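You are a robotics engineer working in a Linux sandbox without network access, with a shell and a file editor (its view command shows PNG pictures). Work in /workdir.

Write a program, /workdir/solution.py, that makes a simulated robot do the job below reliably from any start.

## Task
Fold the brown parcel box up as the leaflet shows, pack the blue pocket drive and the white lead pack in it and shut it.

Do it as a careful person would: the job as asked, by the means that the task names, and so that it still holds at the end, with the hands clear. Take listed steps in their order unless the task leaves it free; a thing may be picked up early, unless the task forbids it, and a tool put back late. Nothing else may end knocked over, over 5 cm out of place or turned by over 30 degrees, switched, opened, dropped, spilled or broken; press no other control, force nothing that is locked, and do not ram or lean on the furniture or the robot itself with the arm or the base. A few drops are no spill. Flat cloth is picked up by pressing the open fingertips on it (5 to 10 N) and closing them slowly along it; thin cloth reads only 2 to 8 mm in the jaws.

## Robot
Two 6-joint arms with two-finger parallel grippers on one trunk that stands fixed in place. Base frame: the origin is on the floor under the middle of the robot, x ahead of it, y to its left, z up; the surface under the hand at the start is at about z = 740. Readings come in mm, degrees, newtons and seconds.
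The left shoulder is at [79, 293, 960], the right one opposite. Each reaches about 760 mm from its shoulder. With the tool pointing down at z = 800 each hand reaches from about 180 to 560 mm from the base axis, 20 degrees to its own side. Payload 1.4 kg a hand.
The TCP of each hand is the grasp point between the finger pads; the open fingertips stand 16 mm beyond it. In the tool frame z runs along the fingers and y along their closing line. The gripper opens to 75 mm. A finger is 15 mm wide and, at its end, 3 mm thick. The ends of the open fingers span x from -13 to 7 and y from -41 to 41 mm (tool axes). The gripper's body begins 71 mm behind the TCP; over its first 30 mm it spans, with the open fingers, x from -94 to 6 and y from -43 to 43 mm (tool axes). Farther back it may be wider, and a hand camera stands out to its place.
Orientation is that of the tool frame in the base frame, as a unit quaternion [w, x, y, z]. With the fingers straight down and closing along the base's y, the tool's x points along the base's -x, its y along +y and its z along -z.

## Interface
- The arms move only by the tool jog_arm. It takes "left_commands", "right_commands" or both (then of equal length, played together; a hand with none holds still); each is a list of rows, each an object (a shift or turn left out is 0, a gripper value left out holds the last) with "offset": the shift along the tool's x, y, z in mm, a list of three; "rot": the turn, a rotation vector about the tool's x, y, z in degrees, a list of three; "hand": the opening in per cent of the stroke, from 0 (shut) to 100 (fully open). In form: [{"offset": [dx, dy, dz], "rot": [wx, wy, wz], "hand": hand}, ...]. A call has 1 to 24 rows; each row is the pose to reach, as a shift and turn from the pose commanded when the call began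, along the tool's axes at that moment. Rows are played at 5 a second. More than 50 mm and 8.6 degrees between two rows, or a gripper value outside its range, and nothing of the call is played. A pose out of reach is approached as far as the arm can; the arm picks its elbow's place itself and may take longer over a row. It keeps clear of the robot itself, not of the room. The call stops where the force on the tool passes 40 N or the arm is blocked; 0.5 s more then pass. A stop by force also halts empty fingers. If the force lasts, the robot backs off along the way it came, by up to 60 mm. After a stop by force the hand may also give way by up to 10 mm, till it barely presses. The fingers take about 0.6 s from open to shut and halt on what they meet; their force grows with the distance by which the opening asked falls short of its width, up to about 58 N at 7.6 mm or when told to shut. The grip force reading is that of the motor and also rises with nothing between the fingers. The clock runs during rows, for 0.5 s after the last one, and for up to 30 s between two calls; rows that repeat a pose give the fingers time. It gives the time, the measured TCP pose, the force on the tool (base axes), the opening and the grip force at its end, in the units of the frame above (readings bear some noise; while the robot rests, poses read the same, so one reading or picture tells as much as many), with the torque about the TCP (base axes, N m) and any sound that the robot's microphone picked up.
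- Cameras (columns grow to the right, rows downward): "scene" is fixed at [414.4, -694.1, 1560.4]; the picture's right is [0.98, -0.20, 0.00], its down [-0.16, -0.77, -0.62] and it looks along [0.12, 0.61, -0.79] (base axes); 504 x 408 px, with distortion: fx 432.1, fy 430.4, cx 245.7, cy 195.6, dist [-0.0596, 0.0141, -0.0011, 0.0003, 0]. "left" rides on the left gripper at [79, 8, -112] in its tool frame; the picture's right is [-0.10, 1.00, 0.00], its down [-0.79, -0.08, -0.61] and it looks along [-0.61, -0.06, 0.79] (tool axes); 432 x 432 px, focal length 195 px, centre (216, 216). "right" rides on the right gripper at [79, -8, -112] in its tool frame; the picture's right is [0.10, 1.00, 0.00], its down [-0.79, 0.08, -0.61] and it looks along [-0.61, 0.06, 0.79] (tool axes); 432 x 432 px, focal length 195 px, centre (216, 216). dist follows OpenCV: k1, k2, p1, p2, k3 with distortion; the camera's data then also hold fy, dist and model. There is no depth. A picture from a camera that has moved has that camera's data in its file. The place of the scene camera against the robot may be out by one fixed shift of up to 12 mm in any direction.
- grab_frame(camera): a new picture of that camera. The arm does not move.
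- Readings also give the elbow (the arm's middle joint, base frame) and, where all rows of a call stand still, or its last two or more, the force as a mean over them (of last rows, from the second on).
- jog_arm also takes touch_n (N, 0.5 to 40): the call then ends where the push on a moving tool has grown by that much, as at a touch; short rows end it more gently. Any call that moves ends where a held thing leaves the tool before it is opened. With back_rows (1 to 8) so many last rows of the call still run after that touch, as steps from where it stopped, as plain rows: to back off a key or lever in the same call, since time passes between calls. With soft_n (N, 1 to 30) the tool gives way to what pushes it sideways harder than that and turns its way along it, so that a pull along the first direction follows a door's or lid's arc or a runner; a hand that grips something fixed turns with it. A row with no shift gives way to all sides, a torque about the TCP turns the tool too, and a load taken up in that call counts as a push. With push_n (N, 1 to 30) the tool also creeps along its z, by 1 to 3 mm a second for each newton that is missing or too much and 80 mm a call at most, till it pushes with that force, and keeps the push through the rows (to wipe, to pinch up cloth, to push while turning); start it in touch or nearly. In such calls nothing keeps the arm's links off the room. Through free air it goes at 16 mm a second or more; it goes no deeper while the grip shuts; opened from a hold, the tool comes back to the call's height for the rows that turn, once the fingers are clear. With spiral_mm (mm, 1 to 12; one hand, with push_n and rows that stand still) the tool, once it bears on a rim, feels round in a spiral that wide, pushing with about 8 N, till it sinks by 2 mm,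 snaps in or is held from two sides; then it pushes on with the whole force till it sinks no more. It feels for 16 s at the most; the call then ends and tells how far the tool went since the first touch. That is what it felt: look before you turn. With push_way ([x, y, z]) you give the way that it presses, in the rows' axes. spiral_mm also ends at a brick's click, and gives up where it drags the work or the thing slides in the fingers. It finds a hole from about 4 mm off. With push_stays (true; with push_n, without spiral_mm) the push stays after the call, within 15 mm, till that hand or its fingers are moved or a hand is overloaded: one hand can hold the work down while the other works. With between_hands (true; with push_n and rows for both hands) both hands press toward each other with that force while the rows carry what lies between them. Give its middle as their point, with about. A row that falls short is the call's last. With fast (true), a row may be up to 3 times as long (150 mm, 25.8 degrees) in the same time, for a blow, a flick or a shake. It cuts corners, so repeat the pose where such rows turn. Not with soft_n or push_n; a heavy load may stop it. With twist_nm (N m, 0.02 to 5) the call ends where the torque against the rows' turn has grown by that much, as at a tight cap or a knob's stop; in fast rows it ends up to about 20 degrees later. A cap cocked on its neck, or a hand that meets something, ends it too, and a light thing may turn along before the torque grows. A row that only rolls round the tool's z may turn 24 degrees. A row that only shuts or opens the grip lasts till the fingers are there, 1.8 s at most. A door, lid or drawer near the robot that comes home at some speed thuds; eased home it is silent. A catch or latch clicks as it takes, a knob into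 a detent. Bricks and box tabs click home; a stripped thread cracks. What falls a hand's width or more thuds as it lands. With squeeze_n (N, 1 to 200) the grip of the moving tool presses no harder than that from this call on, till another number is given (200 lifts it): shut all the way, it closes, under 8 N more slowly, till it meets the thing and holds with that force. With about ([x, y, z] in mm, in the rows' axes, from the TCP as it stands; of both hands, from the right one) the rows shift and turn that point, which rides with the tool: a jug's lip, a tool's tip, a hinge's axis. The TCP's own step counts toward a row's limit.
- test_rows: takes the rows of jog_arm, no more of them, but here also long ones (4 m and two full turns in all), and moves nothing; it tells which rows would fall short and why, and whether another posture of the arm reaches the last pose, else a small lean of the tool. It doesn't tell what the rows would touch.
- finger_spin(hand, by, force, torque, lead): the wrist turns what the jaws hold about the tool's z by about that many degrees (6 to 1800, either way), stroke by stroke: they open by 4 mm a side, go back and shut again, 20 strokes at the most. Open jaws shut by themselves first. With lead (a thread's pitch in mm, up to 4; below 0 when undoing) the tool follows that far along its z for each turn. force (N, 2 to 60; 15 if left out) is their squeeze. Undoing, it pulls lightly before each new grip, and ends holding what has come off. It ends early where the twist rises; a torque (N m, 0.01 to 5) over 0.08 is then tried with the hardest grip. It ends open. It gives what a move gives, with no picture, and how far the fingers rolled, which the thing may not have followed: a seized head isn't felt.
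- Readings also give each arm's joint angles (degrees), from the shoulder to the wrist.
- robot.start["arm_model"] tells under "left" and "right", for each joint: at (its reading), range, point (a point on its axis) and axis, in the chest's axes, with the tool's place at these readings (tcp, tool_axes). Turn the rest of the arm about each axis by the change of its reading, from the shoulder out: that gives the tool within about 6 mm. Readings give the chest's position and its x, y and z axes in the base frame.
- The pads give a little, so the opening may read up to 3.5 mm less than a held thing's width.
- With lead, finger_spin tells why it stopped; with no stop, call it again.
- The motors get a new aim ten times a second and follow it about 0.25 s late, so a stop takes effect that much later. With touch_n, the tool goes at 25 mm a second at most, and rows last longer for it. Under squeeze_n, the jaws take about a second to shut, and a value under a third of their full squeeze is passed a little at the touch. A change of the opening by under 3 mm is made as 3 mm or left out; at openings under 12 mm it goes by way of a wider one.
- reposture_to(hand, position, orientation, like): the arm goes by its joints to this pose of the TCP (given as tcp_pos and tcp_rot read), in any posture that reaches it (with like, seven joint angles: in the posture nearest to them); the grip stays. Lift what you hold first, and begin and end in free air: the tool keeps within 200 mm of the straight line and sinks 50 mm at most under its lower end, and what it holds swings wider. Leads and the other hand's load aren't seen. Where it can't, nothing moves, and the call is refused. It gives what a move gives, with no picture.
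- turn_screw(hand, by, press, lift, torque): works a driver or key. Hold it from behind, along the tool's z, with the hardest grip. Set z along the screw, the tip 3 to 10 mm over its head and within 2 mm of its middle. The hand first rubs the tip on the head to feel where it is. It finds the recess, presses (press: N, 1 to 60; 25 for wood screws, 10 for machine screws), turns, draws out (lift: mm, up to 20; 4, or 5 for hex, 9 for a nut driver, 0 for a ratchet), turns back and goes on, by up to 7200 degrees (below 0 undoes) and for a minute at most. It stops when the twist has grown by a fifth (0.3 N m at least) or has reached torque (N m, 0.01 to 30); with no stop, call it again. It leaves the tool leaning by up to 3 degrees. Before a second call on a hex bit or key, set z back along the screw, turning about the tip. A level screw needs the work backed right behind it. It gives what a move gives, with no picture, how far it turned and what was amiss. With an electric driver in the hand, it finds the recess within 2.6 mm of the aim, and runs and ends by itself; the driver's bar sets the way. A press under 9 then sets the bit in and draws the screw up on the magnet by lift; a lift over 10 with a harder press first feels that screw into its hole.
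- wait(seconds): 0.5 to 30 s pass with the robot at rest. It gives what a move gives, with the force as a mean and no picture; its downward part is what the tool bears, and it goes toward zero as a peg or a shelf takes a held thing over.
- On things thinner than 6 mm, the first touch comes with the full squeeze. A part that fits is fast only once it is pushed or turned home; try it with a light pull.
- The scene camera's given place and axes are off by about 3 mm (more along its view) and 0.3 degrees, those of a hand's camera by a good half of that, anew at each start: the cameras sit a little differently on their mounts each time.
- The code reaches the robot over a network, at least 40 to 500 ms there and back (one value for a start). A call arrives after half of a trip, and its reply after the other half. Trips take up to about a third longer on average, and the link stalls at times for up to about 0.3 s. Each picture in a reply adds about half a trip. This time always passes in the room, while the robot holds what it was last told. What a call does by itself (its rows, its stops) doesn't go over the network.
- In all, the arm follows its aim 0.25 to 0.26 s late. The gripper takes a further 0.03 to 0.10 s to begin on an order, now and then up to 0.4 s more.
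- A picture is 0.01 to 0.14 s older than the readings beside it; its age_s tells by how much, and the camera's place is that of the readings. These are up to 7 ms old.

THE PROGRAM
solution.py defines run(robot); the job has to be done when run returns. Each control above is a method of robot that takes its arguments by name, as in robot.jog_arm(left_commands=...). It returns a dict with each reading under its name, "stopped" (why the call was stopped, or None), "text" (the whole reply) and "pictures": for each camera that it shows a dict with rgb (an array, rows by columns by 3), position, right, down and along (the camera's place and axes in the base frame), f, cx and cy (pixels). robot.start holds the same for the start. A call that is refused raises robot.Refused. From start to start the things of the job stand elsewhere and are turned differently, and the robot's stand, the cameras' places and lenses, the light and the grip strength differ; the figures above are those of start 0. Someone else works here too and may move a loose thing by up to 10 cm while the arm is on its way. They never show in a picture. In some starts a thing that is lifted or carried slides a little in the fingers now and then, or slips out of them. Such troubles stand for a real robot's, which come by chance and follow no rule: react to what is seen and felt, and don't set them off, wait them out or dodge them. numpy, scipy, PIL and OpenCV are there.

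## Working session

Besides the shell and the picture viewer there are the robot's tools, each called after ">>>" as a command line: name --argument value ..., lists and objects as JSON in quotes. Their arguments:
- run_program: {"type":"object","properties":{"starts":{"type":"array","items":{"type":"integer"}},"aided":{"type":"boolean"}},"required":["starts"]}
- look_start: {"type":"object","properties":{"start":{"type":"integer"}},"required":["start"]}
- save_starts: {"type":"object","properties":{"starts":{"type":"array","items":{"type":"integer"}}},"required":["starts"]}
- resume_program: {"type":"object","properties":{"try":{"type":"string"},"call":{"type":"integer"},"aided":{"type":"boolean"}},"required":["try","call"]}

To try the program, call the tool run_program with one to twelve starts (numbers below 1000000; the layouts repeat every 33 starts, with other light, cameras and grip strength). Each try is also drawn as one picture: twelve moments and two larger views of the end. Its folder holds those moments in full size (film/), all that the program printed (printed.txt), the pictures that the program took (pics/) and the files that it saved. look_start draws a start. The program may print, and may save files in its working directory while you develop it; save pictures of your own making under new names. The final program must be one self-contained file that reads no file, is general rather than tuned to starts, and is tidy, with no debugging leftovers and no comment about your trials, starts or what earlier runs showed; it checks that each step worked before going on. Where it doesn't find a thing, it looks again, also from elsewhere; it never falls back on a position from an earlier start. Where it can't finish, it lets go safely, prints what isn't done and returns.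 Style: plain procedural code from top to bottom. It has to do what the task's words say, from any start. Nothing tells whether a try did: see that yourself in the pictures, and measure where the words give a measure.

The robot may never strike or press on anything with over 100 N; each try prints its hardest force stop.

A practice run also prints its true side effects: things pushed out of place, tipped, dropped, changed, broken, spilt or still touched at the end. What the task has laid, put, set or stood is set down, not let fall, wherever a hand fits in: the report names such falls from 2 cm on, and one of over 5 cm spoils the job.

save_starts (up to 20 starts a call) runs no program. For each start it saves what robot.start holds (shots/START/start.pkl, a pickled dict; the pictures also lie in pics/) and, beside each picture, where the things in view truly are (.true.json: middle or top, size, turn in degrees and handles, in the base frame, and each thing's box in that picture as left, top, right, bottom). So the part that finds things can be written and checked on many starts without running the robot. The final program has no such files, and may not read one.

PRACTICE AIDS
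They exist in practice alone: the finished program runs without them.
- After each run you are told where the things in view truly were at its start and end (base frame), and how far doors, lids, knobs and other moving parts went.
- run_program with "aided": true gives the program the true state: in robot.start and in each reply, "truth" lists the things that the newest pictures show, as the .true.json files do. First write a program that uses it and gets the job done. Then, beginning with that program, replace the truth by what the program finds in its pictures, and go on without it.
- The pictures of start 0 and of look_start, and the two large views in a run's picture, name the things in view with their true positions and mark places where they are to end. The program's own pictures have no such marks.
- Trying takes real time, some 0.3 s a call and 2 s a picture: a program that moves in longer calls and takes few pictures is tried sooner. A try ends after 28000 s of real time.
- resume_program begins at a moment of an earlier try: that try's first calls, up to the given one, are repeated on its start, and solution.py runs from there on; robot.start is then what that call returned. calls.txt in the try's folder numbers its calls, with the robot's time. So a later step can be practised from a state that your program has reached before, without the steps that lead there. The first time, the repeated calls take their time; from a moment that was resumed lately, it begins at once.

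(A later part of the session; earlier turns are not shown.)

```bash
cd /workdir; ls; ls f; wc -l f/*.py
```

```text
__pycache__
b.sh
bd.sh
cal.pkl
cal1.py
cal2.py
cal3.py
cal4.py
chk.py
cl.py
col.py
dbg.py
dry.py
ed.py
f
geo.py
grepc.py
kin.py
last.sh
leaf.py
lib.py
lst.py
mk.py
mock.py
mont.py
o.sh
o2.sh
ov.py
p
pics
res.py
rs.sh
runs
shape.py
shots
so.py
so2.py
solution.py
st.py
start0
t1.py
t2.py
t3.py
t4.py
t5.py
t6.py
t7.py
t8.py
tmpl.py
top.py
top2.py
tr.py
txt.py
v
vw.py
z1.py
z2.py
a_geometry.py
b_things.py
c_vision.py
d_motion.py
e_look.py
f_place.py
g_fold.py
h_items.py
x_dev.py
x_e1.py
x_e2.py
x_e3.py
x_e4.py
x_e5.py
x_e6.py
z_run.py
  224 f/a_geometry.py
  104 f/b_things.py
  198 f/c_vision.py
  164 f/d_motion.py
  213 f/e_look.py
  149 f/f_place.py
  486 f/g_fold.py
  183 f/h_items.py
   84 f/x_dev.py
   12 f/x_e1.py
   25 f/x_e2.py
    3 f/x_e3.py
    8 f/x_e4.py
   27 f/x_e5.py
    8 f/x_e6.py
   68 f/z_run.py
 1956 total
```

```bash
cd /workdir; cat f/g_fold.py
```

```text
# ---------------------------------------------------------------- folding

# Creases that one hand folds alone: a point on it, the bearing of its panel, the panel's length, where to look from.
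CREASES = {'side+': ((HALF_X, 0), 0, WALL, 70), 'side-': ((-HALF_X, 0), 180, WALL, 70),
           'wing+': ((WING_X, 220), 0, WING, 260), 'wing-': ((-WING_X, 220), 180, WING, 260),
           'flap': ((0, 283.5), 90, FLAP, 280)}
TUCK = 118.0


def crease_stroke(name, camera_side, press=20.0):
    """One fingertip pins the card inside the crease; the other takes the panel's edge and rolls it over that tip.

    Folded card springs back by half, so a stroke begins where the last one left the panel, and the last one
    presses the panel nearly flat. Gives the way down, the pinned part and the rest."""
    point, heading, length, _ = CREASES[name]
    K, angle, most = frame((*point, 0), turn(Z, heading)), max(S['box']['angles'][name], 0), 38.0
    inset = 10 if angle < 4 else min(66 - length * cos(angle), length + 7)
    tilt, span, rim = -3, inset + length * cos(angle), length * sin(angle)

    def axes(roll):
        return turn(Y, -roll) @ tool_axes(camera_side * Y)

    def pin(roll, gap, force, lift=0.0, jaws=None, inward=0.0, lead=0.0):
        return moved(K, touch((-inset - inward, 0, CARD + lift), axes(roll), gap, (lead, 0, -force), -X, jaws=jaws))

    def gap_at(roll, overlap=rim - span * sin(tilt)):
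        """The opening at which the panel's edge lies that far up the outer finger."""
        return min(inset * cos(roll) + np.sqrt(max(length**2 - (overlap + inset * sin(roll))**2, 0)), OPEN)

    def flatten(fold, force):
        s = inset * sin(most)
        along, up = s * cos(fold) + 1.5 * sin(fold), s * sin(fold) - 1.5 * cos(fold) + 1.5
        gap, slant = np.hypot(inset + along, up - CARD), 0.6 * (180 - fold)
        roll = min(most, bearing(up - CARD - 2, inset + along))
        return moved(K, touch((along, 0, up), axes(roll), gap, (-force * sin(slant), 0, -force * cos(slant))))

    down = [pin(tilt, min(span + 11, OPEN), force, lift, inward=3) for lift, force in
            ((55 + rim, 0), (15 + rim, 0), (17, 0), (4, 0), (-1, 0), (0, 0.4 * press), (0, 0.8 * press))]
    rolls, pinned, flat = np.linspace(tilt, most, 9), down[-1:] * 2, []
    if angle < 55:
        gap = gap_at(most)
        pinned += [pin(tilt, span, press, jaws=span - 13)] * 4
        pinned += [pin(a, gap_at(a), press, jaws=gap_at(a) - 13) for a in rolls[1:]]
        if angle > 27:
            gaps = np.linspace(gap, inset * cos(most), 5)[1:]
            pinned += [pin(most, gap, press, jaws=max(gap - 13, gaps[-1] - 4), lead=-3) for gap in gaps]
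            gap = gaps[-1]
    else:
        gap, folds = inset * cos(most) + 1.5, np.linspace(134, 166 if length == WALL else 175, 7)
        gaps = np.linspace(OPEN, gap, 11)
        rolls = np.interp(-gaps, [-gap_at(a, 12) for a in rolls], rolls)
        pinned += [pin(a, OPEN, press, lead=-a / 16) for a in np.linspace(tilt, rolls[0], 6)[1:-1]]
        pinned += [pin(a, g, press - 3, lead=-a / 10) for a, g in zip(rolls, gaps)]
        flat = [flatten(fold, length / 3) for fold in folds] + [flatten(folds[-1], length / 3)] * 4
        flat += [flatten(fold, length / 3 * (fold - 110) / 66) for fold in folds[-2::-1]] + [pin(most, gap, press / 2)]
    out = [pin(most - 20 * t, gap + t * (OPEN - gap), press * (0.9 - 0.8 * t), lead=2) for t in np.arange(1, 7) / 6]
    out += [pin(most - back, OPEN, 0, lift) for lift, back in ((4, 20), (25, 26), (55, 32), (90, 36))]
    return down, pinned + pinned[-1:], flat + out


def bear_down(hand, waypoint):
    """Goes lower or higher till the hand presses down as hard as the waypoint says; gives how much lower."""
    sink = 0.0
    for _ in range(3):
        missing = -waypoint['push'][2] - S['reply'][hand + '_contact_force'][2]
        if abs(missing) < 3.5:
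            break
        sink += np.clip(missing / 4, -3, 3)
        follow({hand: [moved(frame(-sink * Z), waypoint)]})
    return sink


def fold_alone(name, enough, tries):
    """Folds a side, a wing or the flap till it stays at that angle."""
    box, behind = S['box'], -1 if name[-1] == '-' else 1
    ways = [(hand, side * behind * outward(hand)[1]) for hand in (S['back hand'], S['front hand']) for side in MARK]
    if name[:4] != 'side':
        ways = ways[:2]
    used, stops, strokes = [ways[0][0], (box['angles'][name] - 5, box['angles'][name] + 5)], S['stops'], []

    def done():
        hand, limits = used
        park(other(hand))
        creases = {name: limits}
        if name[:4] == 'side' and limits[1] > 90:
            creases.update({ear + name[4]: (-35, 8) for ear in ('front ear', 'back ear')})
        look_at_box({hand: CREASES[name][3] * outward(hand)[1]}, creases)
        return box['angles'][name] >= enough - np.clip(sum(angle > 70 for angle in strokes) - 2, 0, 4)

    def act():
        hand, side = ways[ready_for([{hand: sum(crease_stroke(name, side), [])} for hand, side in ways])]
        before = box['angles'][name]
        press = max((20 if before < 55 else 15) - 2 * (S['stops'] - stops), 11)
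        down, pinned, out = crease_stroke(name, side, press)
        used[:] = hand, (max(before - 8, -2), min(before + 55, 102))
        park(other(hand))
        go_to(hand, down[0])
        follow({hand: down}, 25)
        lower = frame(-Z * bear_down(hand, down[-1]))
        follow({hand: [moved(lower, point) for point in pinned]}, squeeze_n=14)
        follow({hand: [moved(lower, point) for point in out]})
        strokes.append(before)
        box['angles'][name] = np.interp(before, (0, 25, 54, 55, 90), (12, 48, 72, 84, 92))

    until(f'Folding the {name}', done, act, tries)


def hand_axes(hand, lean, roll=0.0):
    return turn(Y, roll) @ tool_axes(outward(hand), lean)


def hold_path(hand, y, force):
    """Closed fingers come down on the base and pin it."""
    return [touch((0, y, CARD + z), hand_axes(hand, 33), push=-f * Z, across=4)
            for z, f in ((90, 0), (50, 0), (15, 0), (4, 0), (0, 0), (0, force / 2), (0, force))]


def hold(hand, path):
    go_to(hand, path[0])
    follow({hand: path})


def let_go(hand, path):
    follow({hand: path[-3::-1]})


def ear_job(end, s):
    """One hand clamps the side wall; the other swings its ear round and squeezes it back against that wall."""
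    worker = S['front hand'] if end < 0 else S['back hand']
    holder, name, tilt = other(worker), ('front ear' if end < 0 else 'back ear') + MARK[s], 85.5
    up, R = np.array([s * cos(tilt), 0, sin(tilt)]), hand_axes(holder, 38, s * (90 - tilt))
    grip = np.array([s * HALF_X, 63 if end < 0 else -38, CARD / 2]) + 26 * up
    clamp = [touch(grip + z * up, R, jaws=jaws, push=-force * Z)
             for z, jaws, force in ((70, 37, 0), (30, 37, 0), (0, 37, 0), (0, 0, 0), (0, 0, 6), (0, 0, 12))]
    R = hand_axes(worker, 25) if s > 0 else hand_axes(worker, 27, 12)
    hinge = np.array([s * (HALF_X + 45 * cos(tilt)), end * EAR_Y, 28])

    def swing(angle, effort=1.0):
        along, off = np.array([-s * sin(angle), end * cos(angle), 0]), np.array([s * cos(angle), end * sin(angle), 0])
        point = hinge + np.interp(angle, (100, 140), (35, 25)) * along + (1.5 + 13 * max(cos(angle), 0) + 12 * abs(sin(angle))) * off
        gap = s * (hinge - point)[0] + 1.5
        if angle < 140:
            gap = np.clip(gap + np.interp(angle, (110, 140), (20, 0)), 20, OPEN)
        return touch(point, R, gap, -effort * np.interp(angle, (0, 90, 130, 145), (0, 2, 2.4, 0)) * off, -s * X)

    start = min(S['box']['angles'][name], 60)
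    first = swing(start - 18, 0)
    sweep = [beside(first, 50 * Z), beside(first, 20 * Z), first] + [swing(a) for a in np.arange(start, 100, 11)]
    squeeze = [swing(a) for a in np.linspace(105, 168, 9)] + [dict(swing(168), jaws=jaws) for jaws in (11, 11, 8, 8)]
    back = [swing(a, 0) for a in np.linspace(168, 70, 7)[1:]]
    return name, holder, worker, clamp, sweep, squeeze, back + [beside(back[-1], 50 * Z)]


def ear_needs(end, s):
    _, holder, worker, clamp, sweep, squeeze, back = ear_job(end, s)
    return {holder: clamp, worker: sweep + squeeze + back}


def look_with_both(creases=None, front=-130, back=130):
    look_at_box({S['front hand']: front, S['back hand']: back}, creases)


def fold_ear(end, s):
    box, name = S['box'], ear_job(end, s)[0]
    limits, strokes = [box['angles'][name] - 12, box['angles'][name] + 12], []

    def done():
        side = box['angles']['side' + MARK[s]]
        look_with_both({name: limits, 'side' + MARK[s]: (side - 6, side + 6)})
        return box['angles'][name] >= (83 if len(strokes) < 3 else 78)

    def act():
        if box['angles']['side' + MARK[s]] < 72 and box['angles']['front ear' + MARK[s]] < 30:
            return fold_alone('side' + MARK[s], 81.5, 14)
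        ready_for([ear_needs(end, s)])
        _, holder, worker, clamp, sweep, squeeze, back = ear_job(end, s)
        limits[:] = min(box['angles'][name], 40) - 15, 110
        make_room(worker)
        go_to(holder, clamp[0])
        follow({holder: clamp[:3]}, 30)
        follow({holder: clamp[3:4] * 4 + clamp[4:]}, squeeze_n=200)
        go_to(worker, sweep[0])
        follow({worker: sweep})
        follow({worker: squeeze}, squeeze_n=25)
        follow({worker: back})
        box['angles'][name] = 88.0
        strokes.append(name)
        follow({holder: [clamp[3], beside(clamp[3], NONE, 20), clamp[2], clamp[2], clamp[0]]})

    until(f'Folding the {name}', done, act, 5)


def make_room(hand):
    """Keeps the hand on its own side of the box, so that the other one can come in."""
    if at(inv(pose_of(S['box'])), hand_now(hand)['point']) @ outward(hand) < 115:
        park(hand)


def across_axes(lean):
    """The jaws close along the box's y, the camera faces the robot, and the top leans to the box's front."""
    return turn(X, lean) @ tool_axes(X)


def across_touch(point, lean, gap=0.0, push=NONE, way=Y, jaws=None):
    return touch(point, across_axes(lean), gap, push, way, -2, jaws)


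def frontward(angle):
    return np.array([0, -cos(angle), sin(angle)])


def on_front(wall, top, inner, s):
    """The point s mm down the outside of the inner wall, for these angles of the front's three creases."""
    angle = wall + top + inner
    return (np.array([8, -HALF_Y, CARD / 2]) + WALL * frontward(wall) + STRIP * frontward(wall + top)
            + s * frontward(angle) + CARD / 2 * frontward(angle - 90))


def front_angles():
    return np.array([max(S['box']['angles'][name], 0) for name in ('front', 'top', 'inner')])


def front_lift():
    """A finger feels along the table for the front's far edge and lifts it by friction. Gives these three parts."""
    rest = front_angles()
    edge = on_front(*rest, INNER)
    overlap = min(edge[2], 12)

    def at_edge(point, inward=0.0, down=0.0):
        return across_touch(point - overlap * Z, 8, 50, (0, inward, -down), -Y)

    way = [at_edge(edge - 8 * Y + z * Z) for z in (60, 20, 5)]
    feel = [at_edge(edge - 8 * Y, 0, 4)] * 5 + [at_edge(edge, force, 4) for force in (0, 3, 6, 8, 8, 8, 6)]
    lift = [at_edge(on_front(*rest + (a, *[np.interp(a, (0, 15, 60), (0, 7, 13))] * 2), INNER), 5 - a / 40)
            for a in (0, 2, 6, 12, *np.linspace(20, 68 - rest[0], 6))]
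    return way, feel, lift + [beside(lift[-1], (0, -y, z)) for y, z in ((5, -2), (30, -8), (50, 10))]


def front_roll(lever=21):
    """Brings the front wall up and the inner wall over the ears, and squeezes the two nearly together.

    The finger squeezes lever mm down the inner wall: near the crease it folds the strip, farther on the wall itself."""
    rest = front_angles()

    def rolling(*angles, inward=0.0, down=0.0):
        point, edge = on_front(*angles, 21), on_front(*angles, INNER)
        point = edge - 26 * Z if edge[1] < point[1] else point
        return across_touch(np.maximum(point - 2 * sin(sum(angles)) * Y, (0, -200, 21)), 25, 38, (0, inward, -down))

    def raising(wall, gap):
        point = np.array([8, -HALF_Y, CARD / 2]) + 35 * frontward(wall) + CARD / 2 * frontward(wall - 90)
        return across_touch(point, 52, gap, np.interp(wall, (50, 88), (0, 4)) * frontward(wall + 90), -Y)

    def squeezing(inner, s, lean):
        point = on_front(86, 92, inner, s)
        return across_touch(point, lean, (point[1] + 85.3) / cos(lean), 250 / s * cos(178 + inner) * Z)

    if rest[1] + rest[2] < 42:
        first = rolling(*rest)
        stages = [(*rest, 0, 0), (*np.maximum(rest, (88, 6, 5)), 4, 0), (*np.maximum(rest, (91, 14, 9)), 7, 1),
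                  (*np.maximum(rest, (91, 38, 12)), 5, 7), (90, 62, 14, 3, 10), (78, 81, 15, -3, 11), (84, 91, 18, 0, 12)]
        over = [beside(first, (0, -15, z)) for z in (70, 30, 0)] + [first]
        for a, b, n in zip(stages, stages[1:], (10, 5, 5, 5, 5, 5)):
            over += [rolling(*row[:3], inward=row[3], down=row[4]) for row in np.linspace(a, b, n + 1)[1:]]
    else:
        first = raising(rest[0] - 14, OPEN)
        over = [beside(first, d * frontward(38)) for d in (90, 40, 0)]
        over += [raising(wall, OPEN) for wall in np.linspace(rest[0] - 8, 88, 8)] + [raising(88, gap) for gap in (60, 48, 40)]
    return over, [squeezing(*row) for row in np.linspace((28, lever, 22), (74, max(lever - 4, 26), 0), 10)]


def on_walls(gap, z, down=0.0, lean=0.0, jaws=None):
    """The jaws stand astride the double front wall, one finger on its outside."""
    return across_touch((8, -83.1, z), lean, gap, -down * Z, -Y, jaws)


def front_tabs():
    """The jaws slide down and shut the double wall, so that its tabs drop into their slots; then the way out."""
    lower = [on_walls(*row) for row in ((19, 24, 4), (22, 17, 6), (26, 10, 6), (28, 7, 4), (28, 10, -1))]
    close = [on_walls(gap, 11) for gap in (24, 20, 16)] + [on_walls(9.7, 11, jaws=7.5)] * 6
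    close += [on_walls(9.7, 11, down, jaws=7.5) for down in (8, 16, 22, 26, 26, 26, 26, 10, 0)]
    out = [on_walls(gap, 10, 0, lean) for gap, lean in np.linspace((13, 0), (OPEN, 42), 9)]
    return lower, close, out + [beside(out[-1], (0, -y, z)) for y, z in ((15, 8), (45, 35), (70, 80))]


def front_press():
    """Both fingertips lie across the double wall and push its top down till its tabs are home."""
    hand, steps = S['front hand'], ((90, 0), (58, 0), (54, 0), (52, 8), (52, 16), (52, 24))
    paths = [[touch((0, -75, z), tool_axes(side * Y), push=-down * Z, jaws=50) for z, down in steps] for side in MARK]
    path = paths[ready_for([{hand: path} for path in paths])]
    park(other(hand))
    rise(hand, free_height())
    go_to(hand, path[0])
    follow({hand: path}, 20)
    follow({hand: [moved(frame(-Z * bear_down(hand, path[-1])), path[-1])] * 4 + path[-2::-1]}, 20)


def front_needs():
    path = sum(front_lift() + front_roll() + front_tabs(), [])
    return {S['back hand']: hold_path(S['back hand'], 45, 18), S['front hand']: path}


def fold_front():
    box, front, back = S['box'], S['front hand'], S['back hand']
    pin, limits, presses, stops = hold_path(back, 45, 18), {'front': (-2, 55)}, [], []

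    def pin_base():
        ready_for([front_needs()])
        make_room(front)
        hold(back, pin)

    def raised():
        look_with_both(limits, -160)
        return box['angles']['front'] > 25

    def lift():
        pin_base()
        way, feel, up = front_lift()
        go_to(front, way[0])
        follow({front: way}, 25, 0)
        follow({front: feel}, **({'push_n': 4} if box['angles']['front'] < 5 else {}))
        follow({front: up})
        limits.update(top=(-3, 30))
        let_go(back, pin)

    def locked():
        look_with_both(limits)
        return box['angles']['front'] > 82 and len(presses) >= (1 if S['clicks'] >= 2 else 3)

    def lock():
        if box['angles']['front'] > 82:
            presses.append(front)
            return front_press()
        pin_base()
        stops.append(S['stops'])
        (over, squeeze), (lower, close, out) = front_roll(34 if stops[-1] > stops[-2] else 21), front_tabs()
        go_to(front, over[0])
        box['angles'].update(front=48.0, top=45.0, inner=50.0)
        limits.update(front=(-2, 96), top=(0, 100), inner=(0, 110))
        follow({front: over})
        follow({front: squeeze + lower}, squeeze_n=200)
        follow({front: close})
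        follow({front: out})
        if S['clicks']:
            box['angles'].update(front=90.0, top=88.0, inner=92.0)
            limits.clear()
        let_go(back, pin)

    until('Lifting the front', raised, lift, 6)
    stops.append(S['stops'])
    until('Locking the front wall', locked, lock, 7)


def backward(angle):
    return np.array([0, cos(angle), sin(angle)])


def on_lid(wall, lid, s, off=0.0):
    """The point s mm along the lid and off mm outside it."""
    return np.array([0, HALF_Y, CARD / 2]) + WALL * backward(wall) + s * backward(wall + lid) + off * backward(wall + lid - 90)


def back_swing():
    """The flap is pinched, and back wall and lid swing up by it as one. Gives the way in, the swing and the way out."""
    angles = S['box']['angles']
    start = max(angles['back'], 0)

    def on_flap(wall, jaws=0.0, s=19):
        lid = min(0.25 * (wall - start) + angles['lid'], 10)
        angle = wall + lid + np.interp(wall, (start, start + 30, 84), (angles['flap'], 45, 25))
        push = (0.8 * backward(wall + lid + 90) + 2 * backward(wall + lid)) * min((wall - start) / 15, 1) * (jaws == 0)
        R = across_axes(angle - 90) @ turn(Y, -25)
        return touch(on_lid(wall, lid, LID) + s * backward(angle), R, push=push, across=-2, jaws=jaws)

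    swing = [on_flap(start)] * 4 + [on_flap(a) for a in np.linspace(start + 3, 84, 16)] + [on_flap(84)] * 2
    swing += [on_flap(a) for a in np.linspace(84, 36, 8)[1:]]
    return ([on_flap(start, 30, s) for s in (90, 45, 19)], swing,
            [on_flap(36, jaws, s) for jaws, s in ((15, 19), (40, 19), (40, 19), (40, 70))])


def back_needs():
    return {S['front hand']: hold_path(S['front hand'], -30, 15), S['back hand']: sum(back_swing(), [])}


def raise_back():
    box, front, back = S['box'], S['front hand'], S['back hand']
    pin, limits = hold_path(front, -30, 15), {'flap': (30, 90)}

    def done():
        look_with_both(limits, back=260)
        return box['angles']['back'] > 22

    def act():
        ready_for([back_needs()])
        way_in, swing, way_out = back_swing()
        limits.update(back=(-2, 50), lid=(-12, 40))
        limits['flap'] = limits.pop('flap')
        make_room(back)
        hold(front, pin)
        go_to(back, way_in[0])
        follow({back: way_in}, 25)
        follow({back: swing + way_out}, squeeze_n=200)
        box['angles'].update(back=31.0, lid=0.0, flap=50.0)
        let_go(front, pin)

    until('Raising the back wall', done, act, 3)


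def lid_push(angle, effort=1.0, off=0.0):
    """The back hand's waypoint for the lid at that angle to the table; late on, its other finger backs the wall."""
    angles = S['box']['angles']
    start = min(angles['back'] + angles['lid'], 60)
    wall = np.interp(angle, (start, 102), (min(angles['back'], start), 90.5))
    point = on_lid(wall, angle - wall, np.interp(angle, (70, 105), (125, 66)), 1.5 + off + np.interp(angle, (30, 70), (18, 0)))
    push = effort * np.interp(angle, (start, start + 20, 100, 110), (0, 0.7, 1, 2.5)) * backward(angle + 90)
    lean = np.interp(angle, (120, 152, 168, 180), (-50, -35, -25, -22.5))
    R = across_axes(lean) @ turn(Y, np.interp(angle, (70, 120), (-15, 0)))
    return touch(point, R, np.interp(angle, (100, 125), (0, OPEN)), push, -Y, -2)


def lid_rising():
    """The back hand's waypoints that bring the back wall upright and the lid well over the box."""
    wall, lid = S['box']['angles']['back'], S['box']['angles']['lid']
    if lid < 18:
        first = lid_push(min(wall + lid, 60), 0, 8)
        return ([beside(first, (0, y, z)) for y, z in ((100, 90), (70, 10), (35, 5), (0, 0))]
                + [lid_push(a) for a in np.linspace(min(wall + lid, 60), 150, 36)[1:]])
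    behind = [(210, 110, 0, 0), (165, 35, 0, 0)] + [(y, 35, 0, (130 - y) / 20) for y in range(130, 84, -5)]
    behind += [(86, 42, 0, 2)] + [(86, 46, gap, 2) for gap in range(0, 76, 15)]
    lean = np.clip(lid - 102, -60, -45)
    return ([across_touch((0, y, z), lean, gap, -force * Y) for y, z, gap, force in behind]
            + [lid_push(a) for a in np.linspace(140, 150, 6)])


def lid_moves():
    """The stages of shutting the lid, each as hand: waypoints."""
    front, back, rest = S['front hand'], S['back hand'], min(S['box']['angles']['flap'], 75)

    def on_strip(z, force=0.0, y=-74, gap=15):
        return across_touch((0, y, z), 52, gap, (0, 0.2 * force, -force))

    def on_flap(lid, flap, off=0.0):
        point = on_lid(90.5, lid - 90.5, LID) + 28 * backward(lid + flap) + (3.5 + off) * backward(lid + flap - 90)
        return across_touch(point, 52, push=0.13 * max(flap - rest, 0) * backward(lid + flap + 90))

    together, last = np.linspace(152, 169, 9), lid_push(180, 0)
    return [{front: [on_strip(100), on_strip(65), on_strip(56), on_strip(52, 5), on_strip(52, 10), on_strip(52, 10)]},
            {back: lid_rising()},
            {front: [on_strip(52), on_strip(60, 0, -82), on_strip(75, 0, -115, 0), on_strip(125, 0, -125, 0), on_flap(150, rest, 12)]
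             + [on_flap(150, a) for a in np.linspace(rest, TUCK, 11)] + [on_flap(150, TUCK)]},
            {front: [on_flap(a, TUCK) for a in together] + [on_flap(169, TUCK)], back: [lid_push(a) for a in together]},
            {front: [on_strip(z, 0, y, 0) for y, z in ((-80, 62), (-120, 80), (-150, 100))]},
            {back: [lid_push(a) for a in (171, 173, 175, 177, 178, 179, 179, 179)] + [last]
             + [beside(last, (0, y, z)) for y, z in ((4, 3), (9, 15), (15, 30), (40, 90), (110, 100))]}]


def lid_needs():
    return {hand: sum((stage.get(hand, []) for stage in lid_moves()), []) for hand in HANDS}


def shut_lid():
    box = S['box']
    limits = {name: (box['angles'][name] - 18, box['angles'][name] + 8) for name in ('back', 'lid')}

    def done():
        if 'flap' in limits:
            views = [view_of_box(S['front hand'], -160), view_of_box(S['back hand'], 240)]
            box['angles'].update(back=88.0, lid=91.0, flap=89.0)
            if follow_box(views, {'lid': (70, 95)}, 32) and box['angles']['lid'] > 85:
                return True
            box['angles'].update(back=52.0, lid=40.0, flap=45.0)
        look_with_both(limits, -160, 260)
        return False

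    def act():
        ready_for([lid_needs()])
        stages = lid_moves()
        make_room(S['back hand'])
        limits.update(back=(20, 96), lid=(0, 85), flap=(25, 80))
        for k, stage in enumerate(stages):
            for hand, path in stage.items() if k < 2 else ():
                go_to(hand, path[0])
            follow(stage)
        box['angles'].update(back=88.0, lid=91.0, flap=89.0)

    until('Shutting the lid', done, act, 4)
```

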